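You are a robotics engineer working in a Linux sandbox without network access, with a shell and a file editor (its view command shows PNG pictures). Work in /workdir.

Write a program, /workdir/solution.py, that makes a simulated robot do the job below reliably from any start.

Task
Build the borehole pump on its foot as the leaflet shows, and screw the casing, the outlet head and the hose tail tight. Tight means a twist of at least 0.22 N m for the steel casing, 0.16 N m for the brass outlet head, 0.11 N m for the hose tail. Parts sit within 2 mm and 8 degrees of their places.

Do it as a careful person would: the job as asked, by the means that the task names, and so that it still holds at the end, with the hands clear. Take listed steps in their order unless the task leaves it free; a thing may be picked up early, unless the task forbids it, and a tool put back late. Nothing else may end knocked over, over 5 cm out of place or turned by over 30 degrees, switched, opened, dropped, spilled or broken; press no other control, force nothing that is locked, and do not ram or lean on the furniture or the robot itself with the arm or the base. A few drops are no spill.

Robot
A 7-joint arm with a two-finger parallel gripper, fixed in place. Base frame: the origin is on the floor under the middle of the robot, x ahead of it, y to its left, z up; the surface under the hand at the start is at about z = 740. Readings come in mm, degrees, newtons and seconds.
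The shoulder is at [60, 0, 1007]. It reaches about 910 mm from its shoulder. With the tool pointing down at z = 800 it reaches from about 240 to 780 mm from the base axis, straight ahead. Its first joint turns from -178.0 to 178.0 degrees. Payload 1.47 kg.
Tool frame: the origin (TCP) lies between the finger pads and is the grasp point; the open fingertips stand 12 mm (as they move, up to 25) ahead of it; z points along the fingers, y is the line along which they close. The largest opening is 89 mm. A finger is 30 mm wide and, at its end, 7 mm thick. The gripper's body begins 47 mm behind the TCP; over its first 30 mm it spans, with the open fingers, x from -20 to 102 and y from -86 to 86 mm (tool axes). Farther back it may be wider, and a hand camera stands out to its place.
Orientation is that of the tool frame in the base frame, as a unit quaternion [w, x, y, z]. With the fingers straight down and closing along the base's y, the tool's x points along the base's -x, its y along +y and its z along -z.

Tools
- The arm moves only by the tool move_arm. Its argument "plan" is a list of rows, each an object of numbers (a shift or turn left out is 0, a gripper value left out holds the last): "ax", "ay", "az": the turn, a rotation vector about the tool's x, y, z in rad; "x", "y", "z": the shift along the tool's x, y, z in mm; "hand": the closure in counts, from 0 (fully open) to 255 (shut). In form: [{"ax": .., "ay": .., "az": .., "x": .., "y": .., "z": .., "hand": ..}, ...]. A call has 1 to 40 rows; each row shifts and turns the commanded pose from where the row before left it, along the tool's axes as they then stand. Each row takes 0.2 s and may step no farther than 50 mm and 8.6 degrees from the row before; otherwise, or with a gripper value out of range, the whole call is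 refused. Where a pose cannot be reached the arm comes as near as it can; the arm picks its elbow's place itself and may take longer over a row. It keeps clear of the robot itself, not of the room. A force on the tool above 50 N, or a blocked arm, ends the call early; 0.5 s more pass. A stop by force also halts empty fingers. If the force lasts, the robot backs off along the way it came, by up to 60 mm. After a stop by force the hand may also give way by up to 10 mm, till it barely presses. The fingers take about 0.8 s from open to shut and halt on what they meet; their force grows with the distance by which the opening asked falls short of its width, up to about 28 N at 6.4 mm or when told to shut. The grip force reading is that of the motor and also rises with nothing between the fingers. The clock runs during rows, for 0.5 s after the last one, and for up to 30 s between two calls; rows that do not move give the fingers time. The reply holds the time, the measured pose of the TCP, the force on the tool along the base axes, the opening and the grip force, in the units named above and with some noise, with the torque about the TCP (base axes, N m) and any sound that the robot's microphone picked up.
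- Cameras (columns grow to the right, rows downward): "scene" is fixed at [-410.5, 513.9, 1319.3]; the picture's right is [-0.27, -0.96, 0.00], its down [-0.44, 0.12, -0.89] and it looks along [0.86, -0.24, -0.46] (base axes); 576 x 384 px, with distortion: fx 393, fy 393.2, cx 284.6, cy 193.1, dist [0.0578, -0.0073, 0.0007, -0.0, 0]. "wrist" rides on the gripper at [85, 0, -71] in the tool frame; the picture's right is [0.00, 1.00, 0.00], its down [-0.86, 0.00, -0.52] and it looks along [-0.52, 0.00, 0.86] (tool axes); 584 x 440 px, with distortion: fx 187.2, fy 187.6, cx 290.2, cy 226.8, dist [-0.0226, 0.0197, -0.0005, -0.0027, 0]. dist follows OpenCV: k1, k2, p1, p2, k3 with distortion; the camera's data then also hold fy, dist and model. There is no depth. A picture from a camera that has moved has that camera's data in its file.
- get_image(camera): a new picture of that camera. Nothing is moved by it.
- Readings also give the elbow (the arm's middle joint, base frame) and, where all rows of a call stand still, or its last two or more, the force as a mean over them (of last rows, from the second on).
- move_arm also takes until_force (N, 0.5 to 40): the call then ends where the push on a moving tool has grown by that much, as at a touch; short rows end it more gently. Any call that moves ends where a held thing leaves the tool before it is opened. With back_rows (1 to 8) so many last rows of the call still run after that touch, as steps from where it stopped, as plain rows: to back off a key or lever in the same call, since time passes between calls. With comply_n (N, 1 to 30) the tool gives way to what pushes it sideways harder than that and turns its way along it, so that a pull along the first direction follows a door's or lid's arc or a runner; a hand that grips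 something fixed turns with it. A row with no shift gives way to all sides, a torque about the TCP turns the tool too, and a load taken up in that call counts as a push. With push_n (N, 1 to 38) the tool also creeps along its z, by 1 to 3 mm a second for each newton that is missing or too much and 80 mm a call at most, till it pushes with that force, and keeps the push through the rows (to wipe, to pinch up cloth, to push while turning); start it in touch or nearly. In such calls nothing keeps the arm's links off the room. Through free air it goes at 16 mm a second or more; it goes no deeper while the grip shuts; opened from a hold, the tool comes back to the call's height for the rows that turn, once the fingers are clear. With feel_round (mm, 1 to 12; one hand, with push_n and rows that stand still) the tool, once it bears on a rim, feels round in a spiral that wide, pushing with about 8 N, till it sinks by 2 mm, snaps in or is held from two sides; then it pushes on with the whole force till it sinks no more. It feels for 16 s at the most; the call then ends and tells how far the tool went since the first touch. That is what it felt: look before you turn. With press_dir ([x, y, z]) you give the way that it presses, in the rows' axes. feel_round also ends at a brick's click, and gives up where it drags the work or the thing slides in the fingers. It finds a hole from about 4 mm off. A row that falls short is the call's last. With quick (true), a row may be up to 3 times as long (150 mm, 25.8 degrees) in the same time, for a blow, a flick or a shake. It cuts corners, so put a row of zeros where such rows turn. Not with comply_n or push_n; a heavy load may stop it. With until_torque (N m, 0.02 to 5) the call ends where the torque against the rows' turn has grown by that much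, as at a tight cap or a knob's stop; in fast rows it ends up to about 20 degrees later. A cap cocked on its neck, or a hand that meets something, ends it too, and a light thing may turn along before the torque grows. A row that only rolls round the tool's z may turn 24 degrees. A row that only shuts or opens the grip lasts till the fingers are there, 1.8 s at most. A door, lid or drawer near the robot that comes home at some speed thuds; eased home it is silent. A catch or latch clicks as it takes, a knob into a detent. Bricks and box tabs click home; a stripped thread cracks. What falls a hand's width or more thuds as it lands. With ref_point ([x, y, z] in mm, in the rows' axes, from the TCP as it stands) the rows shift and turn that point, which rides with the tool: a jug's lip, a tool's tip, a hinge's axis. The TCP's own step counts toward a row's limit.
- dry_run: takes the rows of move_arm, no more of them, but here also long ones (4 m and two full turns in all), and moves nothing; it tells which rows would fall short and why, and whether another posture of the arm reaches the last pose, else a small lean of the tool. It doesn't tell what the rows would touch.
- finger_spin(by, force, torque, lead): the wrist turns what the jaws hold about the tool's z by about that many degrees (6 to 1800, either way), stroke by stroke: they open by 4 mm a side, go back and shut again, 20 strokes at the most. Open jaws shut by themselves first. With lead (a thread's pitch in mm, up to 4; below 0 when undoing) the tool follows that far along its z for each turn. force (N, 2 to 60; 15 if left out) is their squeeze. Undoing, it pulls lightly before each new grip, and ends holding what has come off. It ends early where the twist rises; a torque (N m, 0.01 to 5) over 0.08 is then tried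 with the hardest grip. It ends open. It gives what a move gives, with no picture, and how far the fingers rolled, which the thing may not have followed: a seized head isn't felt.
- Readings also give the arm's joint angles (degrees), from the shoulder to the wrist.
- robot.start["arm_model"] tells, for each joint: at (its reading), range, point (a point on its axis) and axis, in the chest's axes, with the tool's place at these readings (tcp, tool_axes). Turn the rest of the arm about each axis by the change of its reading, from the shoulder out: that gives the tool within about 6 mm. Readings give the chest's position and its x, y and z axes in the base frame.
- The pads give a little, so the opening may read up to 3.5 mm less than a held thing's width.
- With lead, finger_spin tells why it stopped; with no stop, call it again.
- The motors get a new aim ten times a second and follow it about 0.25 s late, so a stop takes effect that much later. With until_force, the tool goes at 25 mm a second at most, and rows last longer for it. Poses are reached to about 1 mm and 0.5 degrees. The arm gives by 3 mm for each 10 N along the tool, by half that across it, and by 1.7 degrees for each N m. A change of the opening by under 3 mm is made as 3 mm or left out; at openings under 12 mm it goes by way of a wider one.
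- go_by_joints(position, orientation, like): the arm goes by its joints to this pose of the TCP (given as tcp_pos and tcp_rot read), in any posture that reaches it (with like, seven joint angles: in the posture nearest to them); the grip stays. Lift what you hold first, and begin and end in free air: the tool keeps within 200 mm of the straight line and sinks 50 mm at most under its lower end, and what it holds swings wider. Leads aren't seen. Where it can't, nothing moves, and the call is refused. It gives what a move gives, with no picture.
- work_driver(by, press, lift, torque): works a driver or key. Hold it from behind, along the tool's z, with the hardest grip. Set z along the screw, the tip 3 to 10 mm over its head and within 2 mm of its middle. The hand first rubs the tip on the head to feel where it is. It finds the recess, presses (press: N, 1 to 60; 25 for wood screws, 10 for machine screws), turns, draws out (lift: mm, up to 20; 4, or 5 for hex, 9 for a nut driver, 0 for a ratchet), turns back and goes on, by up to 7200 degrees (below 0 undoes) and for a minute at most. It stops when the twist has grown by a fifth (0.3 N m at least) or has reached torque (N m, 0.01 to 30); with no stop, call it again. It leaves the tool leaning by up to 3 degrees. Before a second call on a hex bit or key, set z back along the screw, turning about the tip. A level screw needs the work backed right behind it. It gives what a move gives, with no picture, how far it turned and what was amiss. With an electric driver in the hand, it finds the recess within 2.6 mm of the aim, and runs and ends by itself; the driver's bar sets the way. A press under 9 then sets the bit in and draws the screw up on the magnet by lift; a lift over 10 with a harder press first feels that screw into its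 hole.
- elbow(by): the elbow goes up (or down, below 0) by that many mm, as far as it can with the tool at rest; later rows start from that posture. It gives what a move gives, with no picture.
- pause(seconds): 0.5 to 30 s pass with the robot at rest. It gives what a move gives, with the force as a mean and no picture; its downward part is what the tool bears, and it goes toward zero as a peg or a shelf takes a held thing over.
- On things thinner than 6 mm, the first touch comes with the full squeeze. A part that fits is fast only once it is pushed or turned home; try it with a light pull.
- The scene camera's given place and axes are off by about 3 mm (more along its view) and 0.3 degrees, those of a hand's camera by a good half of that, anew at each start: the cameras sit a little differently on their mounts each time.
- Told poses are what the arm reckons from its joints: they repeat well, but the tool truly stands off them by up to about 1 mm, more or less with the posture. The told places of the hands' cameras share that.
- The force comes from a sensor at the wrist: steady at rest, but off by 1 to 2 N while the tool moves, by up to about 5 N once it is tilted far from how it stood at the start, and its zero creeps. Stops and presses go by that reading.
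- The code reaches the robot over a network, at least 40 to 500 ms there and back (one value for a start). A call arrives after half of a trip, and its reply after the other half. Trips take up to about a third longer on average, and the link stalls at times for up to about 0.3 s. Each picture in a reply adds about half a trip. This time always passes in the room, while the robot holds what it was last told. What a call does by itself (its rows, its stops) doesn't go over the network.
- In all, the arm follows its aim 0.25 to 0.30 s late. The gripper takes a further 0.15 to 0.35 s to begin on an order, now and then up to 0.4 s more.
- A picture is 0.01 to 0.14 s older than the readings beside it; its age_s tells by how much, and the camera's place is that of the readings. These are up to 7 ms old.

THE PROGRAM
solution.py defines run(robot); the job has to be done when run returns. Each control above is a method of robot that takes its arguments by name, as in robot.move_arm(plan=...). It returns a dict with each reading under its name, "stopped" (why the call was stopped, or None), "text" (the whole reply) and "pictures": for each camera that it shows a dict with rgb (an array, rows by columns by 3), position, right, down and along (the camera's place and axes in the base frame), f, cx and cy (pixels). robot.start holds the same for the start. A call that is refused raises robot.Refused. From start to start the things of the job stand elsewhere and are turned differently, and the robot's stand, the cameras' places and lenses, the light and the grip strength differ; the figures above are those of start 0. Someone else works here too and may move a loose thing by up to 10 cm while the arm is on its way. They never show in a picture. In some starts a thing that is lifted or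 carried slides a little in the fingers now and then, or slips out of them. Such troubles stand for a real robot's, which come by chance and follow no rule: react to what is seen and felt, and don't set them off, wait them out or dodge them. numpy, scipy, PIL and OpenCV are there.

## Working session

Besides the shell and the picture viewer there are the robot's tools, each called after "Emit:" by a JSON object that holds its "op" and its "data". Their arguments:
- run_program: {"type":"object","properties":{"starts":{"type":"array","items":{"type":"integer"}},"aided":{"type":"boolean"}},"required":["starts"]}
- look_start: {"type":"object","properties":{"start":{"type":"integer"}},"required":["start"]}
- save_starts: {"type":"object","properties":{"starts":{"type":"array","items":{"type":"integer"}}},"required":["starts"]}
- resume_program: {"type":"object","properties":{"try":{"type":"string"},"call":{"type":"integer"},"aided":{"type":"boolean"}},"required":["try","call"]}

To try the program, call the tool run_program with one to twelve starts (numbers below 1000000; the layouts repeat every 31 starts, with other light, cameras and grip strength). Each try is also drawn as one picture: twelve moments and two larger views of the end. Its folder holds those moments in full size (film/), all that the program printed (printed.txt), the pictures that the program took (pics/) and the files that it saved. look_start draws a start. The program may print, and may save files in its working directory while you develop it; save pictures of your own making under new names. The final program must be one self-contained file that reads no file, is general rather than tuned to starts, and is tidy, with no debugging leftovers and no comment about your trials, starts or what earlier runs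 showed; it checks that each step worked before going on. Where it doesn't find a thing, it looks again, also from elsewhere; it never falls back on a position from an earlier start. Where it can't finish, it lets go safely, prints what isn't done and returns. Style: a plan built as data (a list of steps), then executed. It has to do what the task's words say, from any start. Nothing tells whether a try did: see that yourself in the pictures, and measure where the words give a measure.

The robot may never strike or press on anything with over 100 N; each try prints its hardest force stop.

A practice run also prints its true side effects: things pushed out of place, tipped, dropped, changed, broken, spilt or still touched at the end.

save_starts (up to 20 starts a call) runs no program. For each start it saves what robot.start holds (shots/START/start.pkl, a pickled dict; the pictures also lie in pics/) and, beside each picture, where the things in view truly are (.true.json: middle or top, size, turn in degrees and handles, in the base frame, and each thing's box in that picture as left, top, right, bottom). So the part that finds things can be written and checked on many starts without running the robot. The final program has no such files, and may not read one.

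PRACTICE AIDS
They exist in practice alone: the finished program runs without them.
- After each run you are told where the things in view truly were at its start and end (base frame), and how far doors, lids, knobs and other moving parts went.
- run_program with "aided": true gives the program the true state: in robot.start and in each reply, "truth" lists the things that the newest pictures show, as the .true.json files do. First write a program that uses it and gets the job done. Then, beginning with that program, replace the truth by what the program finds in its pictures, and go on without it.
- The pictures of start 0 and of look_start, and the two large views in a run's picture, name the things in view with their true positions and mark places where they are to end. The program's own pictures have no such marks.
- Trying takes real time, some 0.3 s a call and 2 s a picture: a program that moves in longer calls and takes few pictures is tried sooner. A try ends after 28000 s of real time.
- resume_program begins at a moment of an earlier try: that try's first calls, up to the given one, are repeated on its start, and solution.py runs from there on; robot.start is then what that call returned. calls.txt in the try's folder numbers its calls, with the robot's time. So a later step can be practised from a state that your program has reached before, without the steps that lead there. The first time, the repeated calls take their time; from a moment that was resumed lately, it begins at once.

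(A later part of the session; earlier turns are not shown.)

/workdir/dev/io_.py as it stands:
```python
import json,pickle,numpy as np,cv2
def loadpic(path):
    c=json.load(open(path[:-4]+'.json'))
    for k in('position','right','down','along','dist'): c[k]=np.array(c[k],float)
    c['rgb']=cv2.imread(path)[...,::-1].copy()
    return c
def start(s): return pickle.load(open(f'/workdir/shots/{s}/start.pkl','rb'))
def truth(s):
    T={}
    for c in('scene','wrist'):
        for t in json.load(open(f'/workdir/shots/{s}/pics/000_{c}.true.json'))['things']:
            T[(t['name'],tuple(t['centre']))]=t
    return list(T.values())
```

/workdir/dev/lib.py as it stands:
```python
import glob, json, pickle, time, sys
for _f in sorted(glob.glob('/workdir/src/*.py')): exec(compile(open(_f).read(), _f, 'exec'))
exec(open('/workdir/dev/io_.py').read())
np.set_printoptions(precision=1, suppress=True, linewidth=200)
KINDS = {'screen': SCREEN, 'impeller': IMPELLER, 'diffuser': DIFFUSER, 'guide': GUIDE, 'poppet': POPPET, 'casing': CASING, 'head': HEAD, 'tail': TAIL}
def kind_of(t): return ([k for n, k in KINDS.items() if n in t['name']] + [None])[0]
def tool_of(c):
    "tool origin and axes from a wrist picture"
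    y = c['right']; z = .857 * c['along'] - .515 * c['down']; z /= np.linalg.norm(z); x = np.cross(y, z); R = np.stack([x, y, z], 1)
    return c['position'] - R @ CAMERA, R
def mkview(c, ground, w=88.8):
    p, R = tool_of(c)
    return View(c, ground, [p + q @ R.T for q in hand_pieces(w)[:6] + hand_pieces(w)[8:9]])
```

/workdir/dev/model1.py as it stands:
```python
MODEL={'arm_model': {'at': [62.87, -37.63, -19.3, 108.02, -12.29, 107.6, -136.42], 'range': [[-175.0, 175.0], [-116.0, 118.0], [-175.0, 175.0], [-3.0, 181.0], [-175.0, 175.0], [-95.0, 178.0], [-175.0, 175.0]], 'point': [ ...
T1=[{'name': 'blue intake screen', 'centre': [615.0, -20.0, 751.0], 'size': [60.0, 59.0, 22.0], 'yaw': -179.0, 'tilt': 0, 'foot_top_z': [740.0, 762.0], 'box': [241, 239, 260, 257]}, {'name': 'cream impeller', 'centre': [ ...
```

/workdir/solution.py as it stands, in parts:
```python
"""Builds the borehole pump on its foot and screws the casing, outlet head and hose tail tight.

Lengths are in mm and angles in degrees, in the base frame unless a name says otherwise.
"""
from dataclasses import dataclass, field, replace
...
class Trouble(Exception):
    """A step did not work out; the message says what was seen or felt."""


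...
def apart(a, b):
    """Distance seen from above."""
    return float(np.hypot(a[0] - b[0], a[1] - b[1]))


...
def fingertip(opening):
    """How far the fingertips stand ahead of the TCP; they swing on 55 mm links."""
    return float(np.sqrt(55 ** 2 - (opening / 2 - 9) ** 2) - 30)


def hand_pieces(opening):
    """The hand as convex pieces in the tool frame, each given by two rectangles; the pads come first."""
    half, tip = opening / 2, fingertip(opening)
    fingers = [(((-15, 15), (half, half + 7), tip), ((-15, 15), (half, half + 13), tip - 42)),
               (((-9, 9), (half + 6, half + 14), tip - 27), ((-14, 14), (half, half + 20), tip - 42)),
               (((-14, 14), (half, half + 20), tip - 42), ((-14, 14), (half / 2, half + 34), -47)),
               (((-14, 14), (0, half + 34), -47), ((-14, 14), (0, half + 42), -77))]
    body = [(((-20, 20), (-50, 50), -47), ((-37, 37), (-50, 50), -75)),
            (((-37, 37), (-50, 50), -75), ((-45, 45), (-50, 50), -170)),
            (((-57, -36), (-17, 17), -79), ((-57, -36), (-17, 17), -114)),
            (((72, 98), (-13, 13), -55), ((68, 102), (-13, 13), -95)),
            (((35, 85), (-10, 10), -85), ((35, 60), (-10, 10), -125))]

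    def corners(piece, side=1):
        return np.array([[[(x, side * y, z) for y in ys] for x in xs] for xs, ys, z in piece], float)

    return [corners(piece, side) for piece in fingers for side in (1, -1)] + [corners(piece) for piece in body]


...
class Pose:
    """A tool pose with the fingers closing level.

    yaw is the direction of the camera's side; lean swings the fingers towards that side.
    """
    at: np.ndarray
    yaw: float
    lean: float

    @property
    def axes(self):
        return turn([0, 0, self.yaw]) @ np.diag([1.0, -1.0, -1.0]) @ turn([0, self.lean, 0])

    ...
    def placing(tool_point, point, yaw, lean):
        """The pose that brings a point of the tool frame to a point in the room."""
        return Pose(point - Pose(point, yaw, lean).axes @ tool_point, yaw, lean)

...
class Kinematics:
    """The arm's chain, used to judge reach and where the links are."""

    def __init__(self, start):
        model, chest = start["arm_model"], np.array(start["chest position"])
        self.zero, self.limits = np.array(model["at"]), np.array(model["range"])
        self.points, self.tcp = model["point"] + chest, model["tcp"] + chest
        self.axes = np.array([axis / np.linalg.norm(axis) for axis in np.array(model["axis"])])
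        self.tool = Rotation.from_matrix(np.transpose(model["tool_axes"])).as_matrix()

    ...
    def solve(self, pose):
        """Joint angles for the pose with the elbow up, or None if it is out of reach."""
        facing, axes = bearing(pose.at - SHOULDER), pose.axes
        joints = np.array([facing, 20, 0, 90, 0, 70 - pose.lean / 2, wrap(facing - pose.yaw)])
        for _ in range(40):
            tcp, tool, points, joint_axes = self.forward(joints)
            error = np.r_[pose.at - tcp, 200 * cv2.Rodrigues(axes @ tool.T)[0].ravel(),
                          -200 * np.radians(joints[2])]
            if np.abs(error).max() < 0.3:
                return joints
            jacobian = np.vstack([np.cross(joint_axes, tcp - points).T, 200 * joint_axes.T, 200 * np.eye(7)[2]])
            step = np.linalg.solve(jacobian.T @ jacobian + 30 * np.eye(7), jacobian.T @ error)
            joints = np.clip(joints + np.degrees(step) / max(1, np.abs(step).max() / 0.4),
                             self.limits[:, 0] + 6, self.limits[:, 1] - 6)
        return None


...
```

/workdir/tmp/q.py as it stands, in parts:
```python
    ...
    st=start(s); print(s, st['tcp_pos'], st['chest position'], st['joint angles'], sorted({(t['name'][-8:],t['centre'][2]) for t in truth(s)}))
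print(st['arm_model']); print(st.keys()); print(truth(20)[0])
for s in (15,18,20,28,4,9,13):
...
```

View /workdir/tmp/a.png

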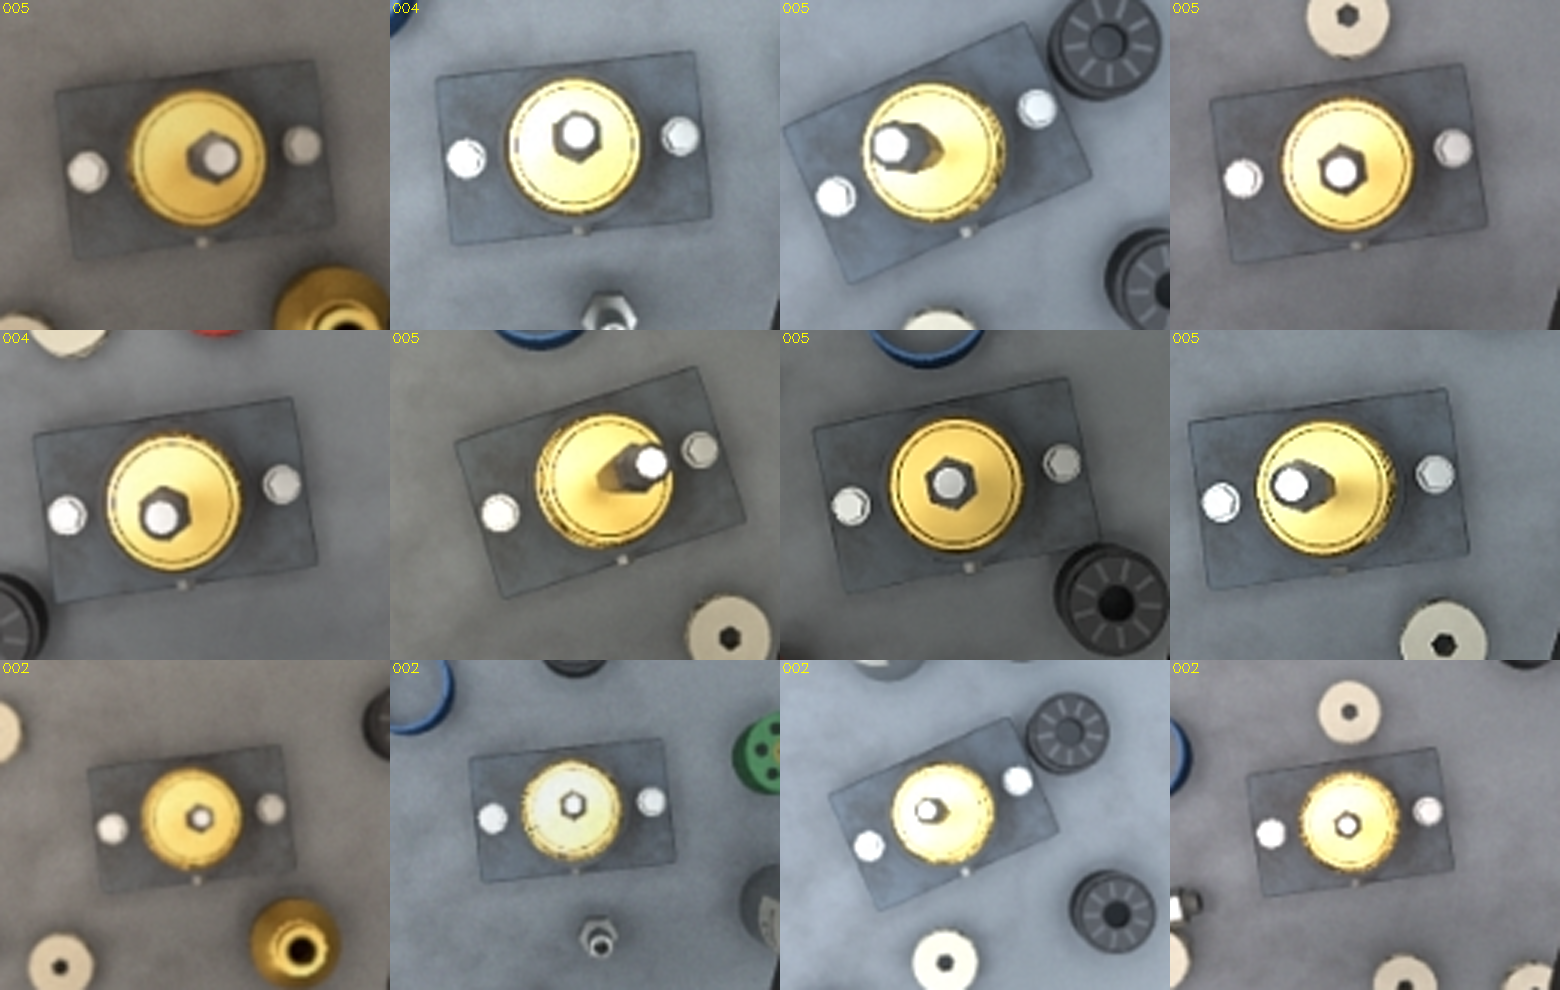

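```bash
cd /workdir && cat dev/x5.py dev/x7.py dev/x8.py | cut -c1-260; grep -h "err" runs/011_start1/printed.txt | head -12 | cut -c1-200; grep -h -i "spin\|stroke" runs/013_start1/printed.txt runs/016_start1/printed.txt | head -12 | cut -c1-330; grep spin runs/016_start1/calls.txt | cut -c1-200
```

```text
AX = np.array([519.6, 40.3, 0])
def run(robot):
    robot.start.update(robot.pause(seconds=0.5)) if 'tcp_pos' not in robot.start else None
    a = Arm(robot)
    def st():
        a.look(); print([(u['name'][:9], u['centre'], u['foot_top_z'], u['yaw'], u['tilt']) for u in a.truth if apart(u['centre'], AX) < 15][-1:])
    for i in range(5):
        a.reading = robot.finger_spin(by=360, force=20, torque=0.3, lead=2); print(a.reading['text'].replace('\n', ' | ')[:700] if i in (0, 4) or a.reading['stopped'] else '', a.reading['stopped']); a.rep('spin'); st()
        if a.reading['stopped']: break
AX = np.array([519.6, 40.3, 0])
def run(robot):
    a = Arm(robot)
    def st():
        a.look(); return [(u['name'][:6], u['centre'], u['foot_top_z'], u['yaw'], u['tilt']) for u in a.truth if apart(u['centre'], AX) < 15][-2:]
    a.move(a.pose.at_height(1050))
    for name, w, h, top, tq in (('head', 55, 6.5, 952, .22), ('tail', 22, 11, 975, .15)):
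        t = [t for t in T1 if name in t['name']][0]; p = at_height(t['centre'], TABLE); az = bearing(p - SHOULDER); H = h + fingertip(w)
        if name == 'tail': az += wrap(t['yaw'] - 90 - az, 60)
        P = Pose(p + H * UP, az, 0)
        a.opening(w + 20); a.jump(P.at_height(1050)); a.move(P.raised(40)); a.look(); a.move(P, until_force=8); a.opening(0); a.rep('grip'); a.look()
        a.move(P.at_height(1050)); Q = Pose(at_height(AX, top + H), 0, 0); a.jump(Q.at_height(1050)); a.move(Q); a.look(); a.rep('over')
        a.move(Q.raised(-30), until_force=8); a.rep('down bottom %.1f' % (a.reading['tcp_pos'][2] - H)); print(st())
        for i in range(6):
            a.reading = r = robot.finger_spin(by=360, force=20, torque=tq, lead=1.5); a.sync(); print(r['fingers rolled'], r['strokes'], r['stopped'], r['tcp_pos'], r['opening'], st())
            if r['stopped']: break
        a.move(a.pose.at_height(1050))
AX = np.array([519.6, 40.3, 0])
def run(robot):
    a = Arm(robot)
    def st(n=-1):
        a.look(); return [(u['yaw']) for u in a.truth if apart(u['centre'], AX) < 15][-3:]
    print(a.pose); a.look(); y = [u for u in a.truth if 'tail' in u['name']][0]['yaw']
    for name, z, yaw, n in (('tail', 992, wrap(y - 90, 60), 9), ('head', 960, 0, 9)):
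        a.opening(40 if name == 'tail' else 75); a.move(Pose(at_height(AX, z), yaw, 0)); a.opening(0); a.rep('grip')
        for i in range(n):
            robot.move_arm(plan=[dict(az=np.radians(1.5))]); r = robot.pause(seconds=0.5); a.reading = r; a.sync()
            print(name, '%.1f' % a.pose.yaw, r['wrist_torque'][2], r['opening'], st() if i % 2 == 0 else '')
        a.opening(75)
cream impeller 123.3 [451.8 204.4 770.7] err [ 0.2 -0.2  0.6]  F [-0.4, 0.2, 0.1] [-0.02, -0.04, -0.02] o 38.5 28.1
 down bottom 845.6 132.3 [515.7  40.2 875.7] err [ 0.9 -0.1  0. ] stopped in row 2: the force on the tool changed by as much as was aske F [-0.2, 0.7, 1.6] [-0.04, -0.06, -0.02] o 38.5 27.8
black diffuser 144.5 [ 485.2 -206.   773.9] err [-0.4 -0.1  0.9]  F [-0.5, 0.1, 0.5] [-0.01, -0.02, 0.01] o 48.8 27.4
 down bottom 842.9 154.6 [515.5  40.  875.9] err [ 0.9 -0.3  0. ] stopped in row 2: the force on the tool changed by as much as was aske F [-0.3, 0.7, 1.4] [-0.04, -0.04, -0.03] o 48.8 27.7
cream impeller 168.3 [633.3 245.6 769.8] err [-0.1  0.3 -0.3]  F [-0.4, 0.5, -0.1] [-0.05, -0.05, -0.05] o 38.5 27.8
 down bottom 863.6 176.3 [515.1  40.7 893.7] err [0.3 0.4 0. ] stopped in row 2: the force on the tool changed by as much as was aske F [-0.6, 0.5, 1.0] [-0.04, -0.03, -0.02] o 38.5 28.2
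black diffuser 187.4 [ 367.9 -259.1  773. ] err [-0.4 -0.2  0. ]  F [-0.1, 0.1, 0.0] [-0.01, -0.01, 0.01] o 48.1 27.7
 down bottom 860.8 196.2 [515.7  39.7 893.8] err [ 1.1 -0.6  3.8]  F [-2.4, -0.6, 8.4] [0.02, 0.12, -0.01] o 48.1 27.9
cream impeller 209.8 [373.4  26.4 770.3] err [-0.2 -0.2  0.2]  F [-0.4, 0.1, -0.1] [0.01, -0.05, -0.03] o 38.5 27.8
 down bottom 885.2 218.4 [515.3  40.4 915.3] err [0.5 0.1 0. ] stopped in row 1: the force on the tool changed by as much as was aske F [-0.3, -0.1, 1.4] [0.01, 0.02, 0.01] o 38.5 27.6
black diffuser 230.5 [ 348.4 -152.8  772.8] err [-0.3  0.4 -0.2]  F [-0.3, -0.1, 0.4] [0.04, -0.03, 0.03] o 48.8 27.8
 down bottom 880.2 238.5 [515.3  40.7 913.2] err [0.7 0.4 4.2]  F [-1.2, -0.4, 6.7] [0.1, 0.07, 0.04] o 48.5 26.5
t: 335.9 | tcp_pos: [520.1, 40.6, 923.9] | tcp_rot: [0.004, 1.0, 0.001, 0.002] | force: [-0.2, 0.0, 0.3] | mean force: [-0.26, -0.07, 0.31] | wrist_torque: [0.0, -0.01, -0.01] | opening: 69.2 | finger_force: 0.1 | joint angles: [-3.0, 1.2, 8.2, 123.0, -0.7, 55.7, 5.5] | elbow: [117.8, 4.1, 1298.8] | chest position: [-0.1, -0.1, 
spin 335.9 [520.1  40.6 923.9] err [ 0.5  0.1 -1.3]  F [-0.2, 0.0, 0.3] [0.0, -0.01, -0.01] o 69.2 0.1
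spin 365.5 [520.2  40.6 922.2] err [ 0.6  0.1 -3. ]  F [-0.5, 0.1, 0.4] [-0.01, -0.06, 0.0] o 69.2 0.1
t: 401.5 | tcp_pos: [521.1, 40.7, 922.2] | tcp_rot: [0.005, 1.0, 0.03, -0.001] | force: [-0.2, -0.4, 0.1] | mean force: [-0.26, -0.38, 0.04] | wrist_torque: [0.06, -0.02, 0.0] | opening: 69.2 | finger_force: 0.1 | joint angles: [0.5, 1.7, 4.8, 122.7, -0.8, 55.8, 2.3] | elbow: [120.9, 5.2, 1298.0] | chest position: [-0.1, -0.1, 1
spin 401.5 [521.1  40.7 922.2] err [ 1.5  0.2 -3. ] the twist at the wrist rose to the torque asked for F [-0.2, -0.4, 0.1] [0.06, -0.02, 0.0] o 69.2 0.1
187 335.9 s finger_spin
189 365.5 s finger_spin
191 401.5 s finger_spin
206 450.3 s finger_spin
208 479.2 s finger_spin
210 517.6 s finger_spin
226 564.3 s finger_spin
228 593.2 s finger_spin
230 629.7 s finger_spin
```

```bash
cd /workdir && cat > src/a_geometry.py <<'E'
"""Builds the borehole pump on its foot and screws the casing, outlet head and hose tail tight.

Lengths are in mm and angles in degrees, in the base frame unless a name says otherwise.
"""
from dataclasses import dataclass, replace
from functools import lru_cache

import cv2
import numpy as np
from scipy import ndimage
from scipy.optimize import least_squares
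from scipy.spatial.transform import Rotation

TABLE = 740.0
UP = np.array([0.0, 0.0, 1.0])
SHOULDER = np.array([60.0, 0.0, 0.0])
CAMERA = np.array([85.0, 0.0, -71.0])   # the wrist camera in the tool frame
WRIST = np.array([0.0, 0.0, -250.0])    # the wrist's middle in the tool frame
LEAN = 33.0   # at this lean the camera looks straight down and the shaft passes the palm


class Trouble(Exception):
    """A step did not work out; the message says what was seen or felt."""


# ---------------------------------------------------------------- geometry

def wrap(angle, period=360.0):
    return (angle + period / 2) % period - period / 2


def heading(angle):
    return np.array([np.cos(np.radians(angle)), np.sin(np.radians(angle)), 0.0])


def bearing(vector):
    return float(np.degrees(np.arctan2(vector[1], vector[0])))


def turn(rotation_vector):
    return cv2.Rodrigues(np.radians(np.asarray(rotation_vector, float)))[0]


def apart(a, b):
    """Distance seen from above."""
    return float(np.hypot(a[0] - b[0], a[1] - b[1]))


def at_height(point, z):
    return np.array([point[0], point[1], z], float)


def grid(*axes):
    return np.stack(np.meshgrid(*axes, indexing="ij"), -1).astype(float)


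def circle(step):
    return np.array([heading(angle) for angle in range(0, 360, step)])


CIRCLE, FINE_CIRCLE = circle(15), circle(5)


def fingertip(opening):
    """How far the fingertips stand ahead of the TCP; they swing on 55 mm links."""
    return float(np.sqrt(55 ** 2 - (opening / 2 - 9) ** 2) - 30)


def hand_pieces(opening):
    """The hand as convex pieces in the tool frame, each given by two rectangles; the pads come first."""
    half, tip = opening / 2, fingertip(opening)
    fingers = [(((-15, 15), (half, half + 7), tip), ((-15, 15), (half, half + 13), tip - 42)),
               (((-9, 9), (half + 6, half + 14), tip - 27), ((-14, 14), (half, half + 20), tip - 42)),
               (((-14, 14), (half, half + 20), tip - 42), ((-14, 14), (half / 2, half + 34), -47)),
               (((-14, 14), (0, half + 34), -47), ((-14, 14), (0, half + 42), -77))]
    body = [(((-20, 20), (-50, 50), -47), ((-37, 37), (-50, 50), -75)),
            (((-37, 37), (-50, 50), -75), ((-45, 45), (-50, 50), -170)),
            (((-57, -36), (-17, 17), -79), ((-57, -36), (-17, 17), -114)),
            (((72, 98), (-13, 13), -55), ((68, 102), (-13, 13), -95)),
            (((35, 85), (-10, 10), -85), ((35, 60), (-10, 10), -125))]

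    def corners(piece, side=1):
        return np.array([[[(x, side * y, z) for y in ys] for x in xs] for xs, ys, z in piece], float)

    return [corners(piece, side) for piece in fingers for side in (1, -1)] + [corners(piece) for piece in body]


@lru_cache(None)
def hand_points(opening):
    """Points all over the hand in the tool frame: those of the pads, and those of the rest."""
    def skin(corners, spacing):
        counts = [int(np.linalg.norm(np.diff(corners, axis=axis), axis=3).max() / spacing) + 2 for axis in range(3)]
        shares = grid(*(np.linspace(0, 1, count) for count in counts)).reshape(-1, 3)
        shares = shares[(shares % 1 == 0).any(axis=1)]
        return np.einsum("ni,nj,nk,ijkx->nx", *np.stack([1 - shares.T, shares.T], -1), corners)

    pieces = hand_pieces(opening)
    return np.vstack([skin(piece, 5) for piece in pieces[:2]]), np.vstack([skin(piece, 11) for piece in pieces[2:]])


@dataclass(frozen=True, eq=False)
class Pose:
    """A tool pose with the fingers closing level.

    yaw is the direction of the camera's side; lean swings the fingers towards that side.
    """
    at: np.ndarray
    yaw: float
    lean: float

    @staticmethod
    def placing(tool_point, point, yaw, lean):
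        """The pose that brings a point of the tool frame to a point in the room."""
        return Pose(point - Pose(point, yaw, lean).axes @ tool_point, yaw, lean)

    @property
    def axes(self):
        return turn([0, 0, self.yaw]) @ np.diag([1.0, -1.0, -1.0]) @ turn([0, self.lean, 0])

    @property
    def roll(self):
        """The yaw against the way in which the arm reaches out."""
        return wrap(self.yaw - bearing(self.to_room(WRIST) - SHOULDER))

    def to_room(self, tool_points):
        return self.at + tool_points @ self.axes.T

    def shifted(self, by):
        return replace(self, at=self.at + by)

    def raised(self, by):
        return self.shifted(by * UP)

    def at_height(self, z):
        return replace(self, at=at_height(self.at, z))

    def way_to(self, goal, step=40.0, swing=7.5):
        """Poses up to goal. The wrist curves round the shoulder and never winds past its stop."""
        a, b = self.to_room(WRIST) - SHOULDER, goal.to_room(WRIST) - SHOULDER
        sweep = wrap(bearing(b) - bearing(a))
        spin, tip = sweep + goal.roll - self.roll, goal.lean - self.lean
        count = int(np.hypot(spin, tip) / swing) + 1
        while True:
            way = [Pose.placing(WRIST, SHOULDER + ((1 - f) * np.hypot(*a[:2]) + f * np.hypot(*b[:2]))
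                                * heading(bearing(a) + f * sweep) + (a[2] + f * (b[2] - a[2])) * UP,
                                self.yaw + f * spin, self.lean + f * tip) for f in np.arange(count + 1) / count]
            longest = np.linalg.norm(np.diff([pose.at for pose in way], axis=0), axis=1).max()
            if longest <= step:
                return way[1:]
            count = int(count * longest / step) + 1


class Kinematics:
    """The arm's chain, used to judge reach and where the links are."""

    def __init__(self, start):
        model, chest = start["arm_model"], np.array(start["chest position"])
        self.zero, self.limits = np.array(model["at"]), np.array(model["range"])
        self.points, self.tcp = model["point"] + chest, model["tcp"] + chest
        self.axes = np.array([axis / np.linalg.norm(axis) for axis in np.array(model["axis"])])
        self.tool = Rotation.from_matrix(np.transpose(model["tool_axes"])).as_matrix()

    def forward(self, joints):
        rotation, shift, points, axes = np.eye(3), np.zeros(3), [], []
        for point, axis, angle in zip(self.points, self.axes, joints - self.zero):
            points.append(rotation @ point + shift)
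            axes.append(rotation @ axis)
            step = turn(axis * angle)
            shift = shift + rotation @ (point - step @ point)
            rotation = rotation @ step
        return rotation @ self.tcp + shift, rotation @ self.tool, np.array(points), np.array(axes)

    def solve(self, pose):
        """Joint angles for the pose with the elbow up, or None if it is out of reach."""
        axes = pose.axes
        joints = np.array([wrap(pose.yaw - pose.roll), 20, 0, 90, 0, 70, -pose.roll])
        for _ in range(25):
            tcp, tool, points, joint_axes = self.forward(joints)
            error = np.r_[pose.at - tcp, 200 * cv2.Rodrigues(axes @ tool.T)[0].ravel(), -200 * np.radians(joints[2])]
            if np.abs(error).max() < 0.5:
                return joints
            jacobian = np.vstack([np.cross(joint_axes, tcp - points).T, 200 * joint_axes.T, 200 * np.eye(7)[2]])
            step = np.linalg.solve(jacobian.T @ jacobian + 30 * np.eye(7), jacobian.T @ error)
            joints = np.clip(joints + np.degrees(step) / max(1, np.abs(step).max() / 0.5),
                             self.limits[:, 0] + 6, self.limits[:, 1] - 6)
        return None

    def link_points(self, pose):
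        """Points under the forearm and wrist, or None unless the pose is in easy reach."""
        joints = self.solve(pose) if apart(pose.to_room(WRIST), SHOULDER) > 230 and abs(pose.roll) < 150 else None
        if joints is None or joints[3] < 32:
            return None
        _, _, points, axes = self.forward(joints)
        spine = np.vstack([np.linspace(points[4] - 300 * axes[4], points[4], 16),
                           np.linspace(points[4], pose.to_room(WRIST), 4),
                           pose.to_room(np.linspace(WRIST, (0, 0, -175), 4))])
        ball = np.vstack([CIRCLE[::2], 0.7 * (CIRCLE[::3] - UP), -UP])
        return (spine[:, None] + 52 * ball).reshape(-1, 3)
E
cat > tmp/k1.py <<'E'
exec(open('dev/lib.py').read())
K=Kinematics(start(3))
for lean in (0,33,45,57):
    for r in range(700,900,10):
        P=Pose.placing(np.array([-10,0,22.]),SHOULDER+r*heading(20)+750*UP,20,lean); q=K.solve(P)
        if q is None: break
        last.append((r,round(q[3]))) if r>700 else (last:=[(r,round(q[3]))])
    print(lean,last[-7:])
t=time.time(); n=0
for yaw in range(-150,151,30):
    P=Pose.placing(np.array([-10,0,22.]),SHOULDER+450*heading(20)+750*UP,20+yaw,45); q=K.solve(P); print(yaw,round(P.roll),q)
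print((time.time()-t)/11, [len(x) for x in hand_points(50)])
tcp,tool,pts,ax=K.forward(K.solve(Pose(np.array([500,0,800.]),0,0))); print(pts,ax)
E
python tmp/k1.py
```

```text
0 [(700, 47), (710, 37)]
33 [(780, 76), (790, 71), (800, 67), (810, 62), (820, 56), (830, 50), (840, 40)]
45 [(810, 75), (820, 70), (830, 66), (840, 61), (850, 55), (860, 48), (870, 38)]
57 [(820, 75), (830, 71), (840, 67), (850, 62), (860, 57), (870, 50), (880, 42)]
-150 -159 [ 28.6  47.4   0.   83.9 -15.   91.6 164.1]
-120 -136 [ 35.5  38.4  -0.  100.9 -30.4  78.  152.1]
-90 -112 [ 38.8  27.8  -0.  120.3 -49.7  61.3 145.3]
-60 -84 [ 36.1  18.2   0.  136.9 -78.2  44.5 144.3]
-30 -48 [  26.7   12.5   -0.   145.  -120.9   29.5  152.3]
0 0 [ 20.   27.3   0.  160.2  -0.  -52.4  -0. ]
30 48 [  13.3   12.5    0.   145.   120.9   29.5 -152.3]
60 84 [   3.9   18.2   -0.   136.9   78.2   44.5 -144.3]
90 112 [   1.2   27.9    0.   120.3   49.7   61.3 -145.3]
120 136 [   4.5   38.4    0.   100.9   30.4   78.  -152.1]
150 159 [  11.4   47.4   -0.    83.9   15.    91.6 -164.1]
0.0011159073222767222 [448, 1444]
[[  59.9    0.  1006.8]
 [  59.9    0.  1006.8]
 [ 114.5   -0.  1294.6]
 [ 166.1   -0.  1284.9]
 [ 423.9   -0.  1046.4]
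 [ 423.9   -0.  1046.4]
 [ 499.8   -0.   949.4]] [[ 0.   0.   1. ]
 [ 0.   1.   0. ]
 [ 0.2  0.   1. ]
 [ 0.   1.   0. ]
 [ 0.6 -0.  -0.8]
 [ 0.   1.   0. ]
 [ 0.  -0.  -1. ]]
```

```bash
cd /workdir && cat > tmp/k1.py <<'E'
exec(open('dev/lib.py').read())
K=Kinematics(start(3))
for lean in (33,45,57):
  for z in (750,790,860,930,1060):
    print(lean,z,[(lambda q: None if q is None else (round(q[3]),round(q[5])))(K.solve(Pose.placing(np.array([-10,0,22.]),SHOULDER+r*heading(20)+z*UP,20,lean))) for r in (400,430,460,500,550,600,650)])
E
python tmp/k1.py; grep -h -o "joint angles[^]]*]" runs/009_start1/printed.txt | head; tail -n1 runs/008_start*/printed.txt | cut -c1-120
```

```text
33 750 [(166, -32), (161, -29), (155, -26), (147, -22), (137, -17), (126, -11), (115, -5)]
33 790 [(168, -21), (162, -20), (157, -18), (149, -15), (138, -11), (127, -6), (116, -1)]
33 860 [(168, -2), (162, -2), (156, -2), (148, -1), (138, 1), (127, 4), (115, 8)]
33 930 [(163, 17), (158, 14), (152, 13), (145, 12), (135, 13), (124, 15), (112, 18)]
33 1060 [(146, 42), (142, 40), (137, 38), (131, 36), (122, 35), (111, 36), (100, 38)]
45 750 [(168, -60), (164, -55), (158, -51), (151, -46), (142, -39), (132, -33), (121, -27)]
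45 790 [(172, -50), (167, -46), (161, -43), (154, -39), (144, -33), (134, -28), (123, -22)]
45 860 [None, (169, -27), (164, -26), (156, -24), (146, -21), (135, -17), (124, -13)]
45 930 [(173, -4), (167, -7), (162, -8), (154, -9), (144, -8), (134, -6), (123, -3)]
45 1060 [(157, 26), (153, 23), (149, 20), (143, 17), (134, 16), (124, 16), (114, 17)]
57 750 [(165, -87), (161, -81), (157, -76), (150, -69), (142, -61), (132, -54), (122, -47)]
57 790 [(171, -80), (166, -74), (161, -69), (155, -63), (146, -56), (136, -49), (125, -43)]
57 860 [None, (173, -56), (167, -53), (159, -49), (150, -45), (140, -40), (129, -35)]
57 930 [None, (174, -33), (168, -34), (161, -33), (151, -31), (141, -28), (130, -25)]
57 1060 [(168, 9), (164, 3), (159, 0), (153, -4), (144, -5), (134, -6), (124, -4)]
==> runs/008_start0/printed.txt <==
0 [15.1, -49.8, 39.4, 155.3, 51.2, 41.6, -36.6]

==> runs/008_start10/printed.txt <==
10 [55.0, -2.0, 8.9, 127.7, 0.6, 21.4, -0.4]

==> runs/008_start11/printed.txt <==
11 [-112.0, 13.2, 148.9, 137.3, -16.4, 21.7, 12.1]

==> runs/008_start13/printed.txt <==
13 [19.4, 8.4, 27.3, 116.1, -8.2, 23.6, 5.5]

==> runs/008_start15/printed.txt <==
15 [29.9, -30.7, 17.3, 152.2, 18.7, 25.1, -13.4]

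==> runs/008_start17/printed.txt <==
17 [-3.4, 20.7, 51.8, 107.0, -31.3, 29.4, 21.3]

==> runs/008_start18/printed.txt <==
18 [-102.9, 36.7, 154.3, 154.1, -31.3, 29.4, 22.8]

==> runs/008_start2/printed.txt <==
2 [42.6, -9.9, -5.4, 135.9, -2.1, 21.1, 1.9]

==> runs/008_start20/printed.txt <==
20 [-5.8, -37.5, 15.3, 156.7, 19.3, 27.8, -13.9]

==> runs/008_start28/printed.txt <==
28 [-18.5, -12.8, 28.9, 137.1, 15.1, 21.6, -11.1]

==> runs/008_start3/printed.txt <==
3 [-50.5, 49.9, 131.1, 149.8, -60.3, 45.6, 43.3]

==> runs/008_start4/printed.txt <==
4 [66.0, -20.9, 13.5, 145.4, 11.3, 22.3, -8.2]
```

```bash
cd /workdir
python - <<'E'
import re
p='src/a_geometry.py'; s=open(p).read()
a=s.index('    def link_points')
s=s[:a]+'''    def link_points(self, pose):
        """Points under the forearm and wrist; None if the pose needs a stretched, folded or straight-wristed arm."""
        joints = self.solve(pose) if apart(pose.to_room(WRIST), SHOULDER) > 230 else None
        if joints is None or not 38 < joints[3] < 168 or joints[5] < 18 or np.abs(joints[[4, 6]]).max() > 158:
            return None
        _, _, points, axes = self.forward(joints)
        spine = np.vstack([np.linspace(points[4] - 300 * axes[4], points[4], 16),
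                           np.linspace(points[4], pose.to_room(WRIST), 4),
                           pose.to_room(np.linspace(WRIST, (0, 0, -175), 4))])
        ball = np.vstack([CIRCLE[::2], 0.7 * (CIRCLE[::3] - UP), -UP])
        return (spine[:, None] + 52 * ball).reshape(-1, 3)
'''
s=s.replace("joints = np.array([wrap(pose.yaw - pose.roll), 20, 0, 90, 0, 70, -pose.roll])","joints = np.array([wrap(pose.yaw - pose.roll), 20, 0, 90, 0, 90, -pose.roll])")
open(p,'w').write(s)
E
cat > tmp/k1.py <<'E'
exec(open('dev/lib.py').read())
K=Kinematics(start(3))
for lean,z in ((33,750),(45,755),(57,750),(-33,760),(33,860),(45,950)):
  print(lean,z)
  for r in (300,350,400,460,550,640,700,760,820,850,870):
    o=''
    for y in range(0,181,10):
        P=Pose.placing(np.array([-10,0,22.]),SHOULDER+r*heading(20)+z*UP,20+y,lean); q=K.solve(P)
        o+='#' if K.link_points(P) is not None else ('.' if q is None else ('-' if q[5]<0 else 'o'))
    print('  ',r,o)
E
python tmp/k1.py | pr -3 -t -w 100 -l 24
```

```text
33 750				 57 750				  33 860
   300 ..ooo########ooo...	    300 .....oooooooooo....	     300 ....oo########oo...
   350 .-oo#########ooo...	    350 ....oooooooooooo...	     350 .ooo###########oo..
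   400 --oo##########oo...	    400 -..oooo######ooo...	     400 -oo############oo..
   460 -ooo###########oo..	    460 -.ooo#########ooo..	     460 -oo############oo..
   550 -ooo###########oo..	    550 -.o##########......	     550 ooo#############o..
   640 -ooo########o......	    640 -o########o........	     640 ooo#########.......
   700 ooo#######.........	    700 -o#######..........	     700 oo#######o.........
   760 oo#####............	    760 -o#####o...........	     760 #######............
   820 ####...............	    820 -oo##o.............	     820 ####...............
   850 ...................	    850 -oo#o..............	     850 o..................
   870 ...................	    870 -ooo...............	     870 ...................
45 755				 -33 760			  45 950
   300 ..oooo#####oooo....	    300 #############oooo..	     300 ....oo########ooo..
   350 ..oo########oooo...	    350 ###############oo..	     350 ..oo###########oo..
   400 -.o##########ooo...	    400 ###############oo..	     400 ooo############oo..
   460 -o############ooo..	    460 ###############ooo.	     460 -oo#############o..
   550 -o#############....	    550 ###############ooo.	     550 -oo##########o.....
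   640 -oo########........	    640 .......########ooo.	     640 -oo#######o........
   700 -oo######..........	    700 .........#######oo.	     700 oo#######..........
   760 -oo####o...........	    760 ...........o####oo.	     760 oo#####............
   820 -oo##..............	    820 ..............####.	     820 #####..............
   850 oo#o...............	    850 ................oo.	     850 ###o...............
   870 oo.................	    870 ...................	     870 ##.................
```

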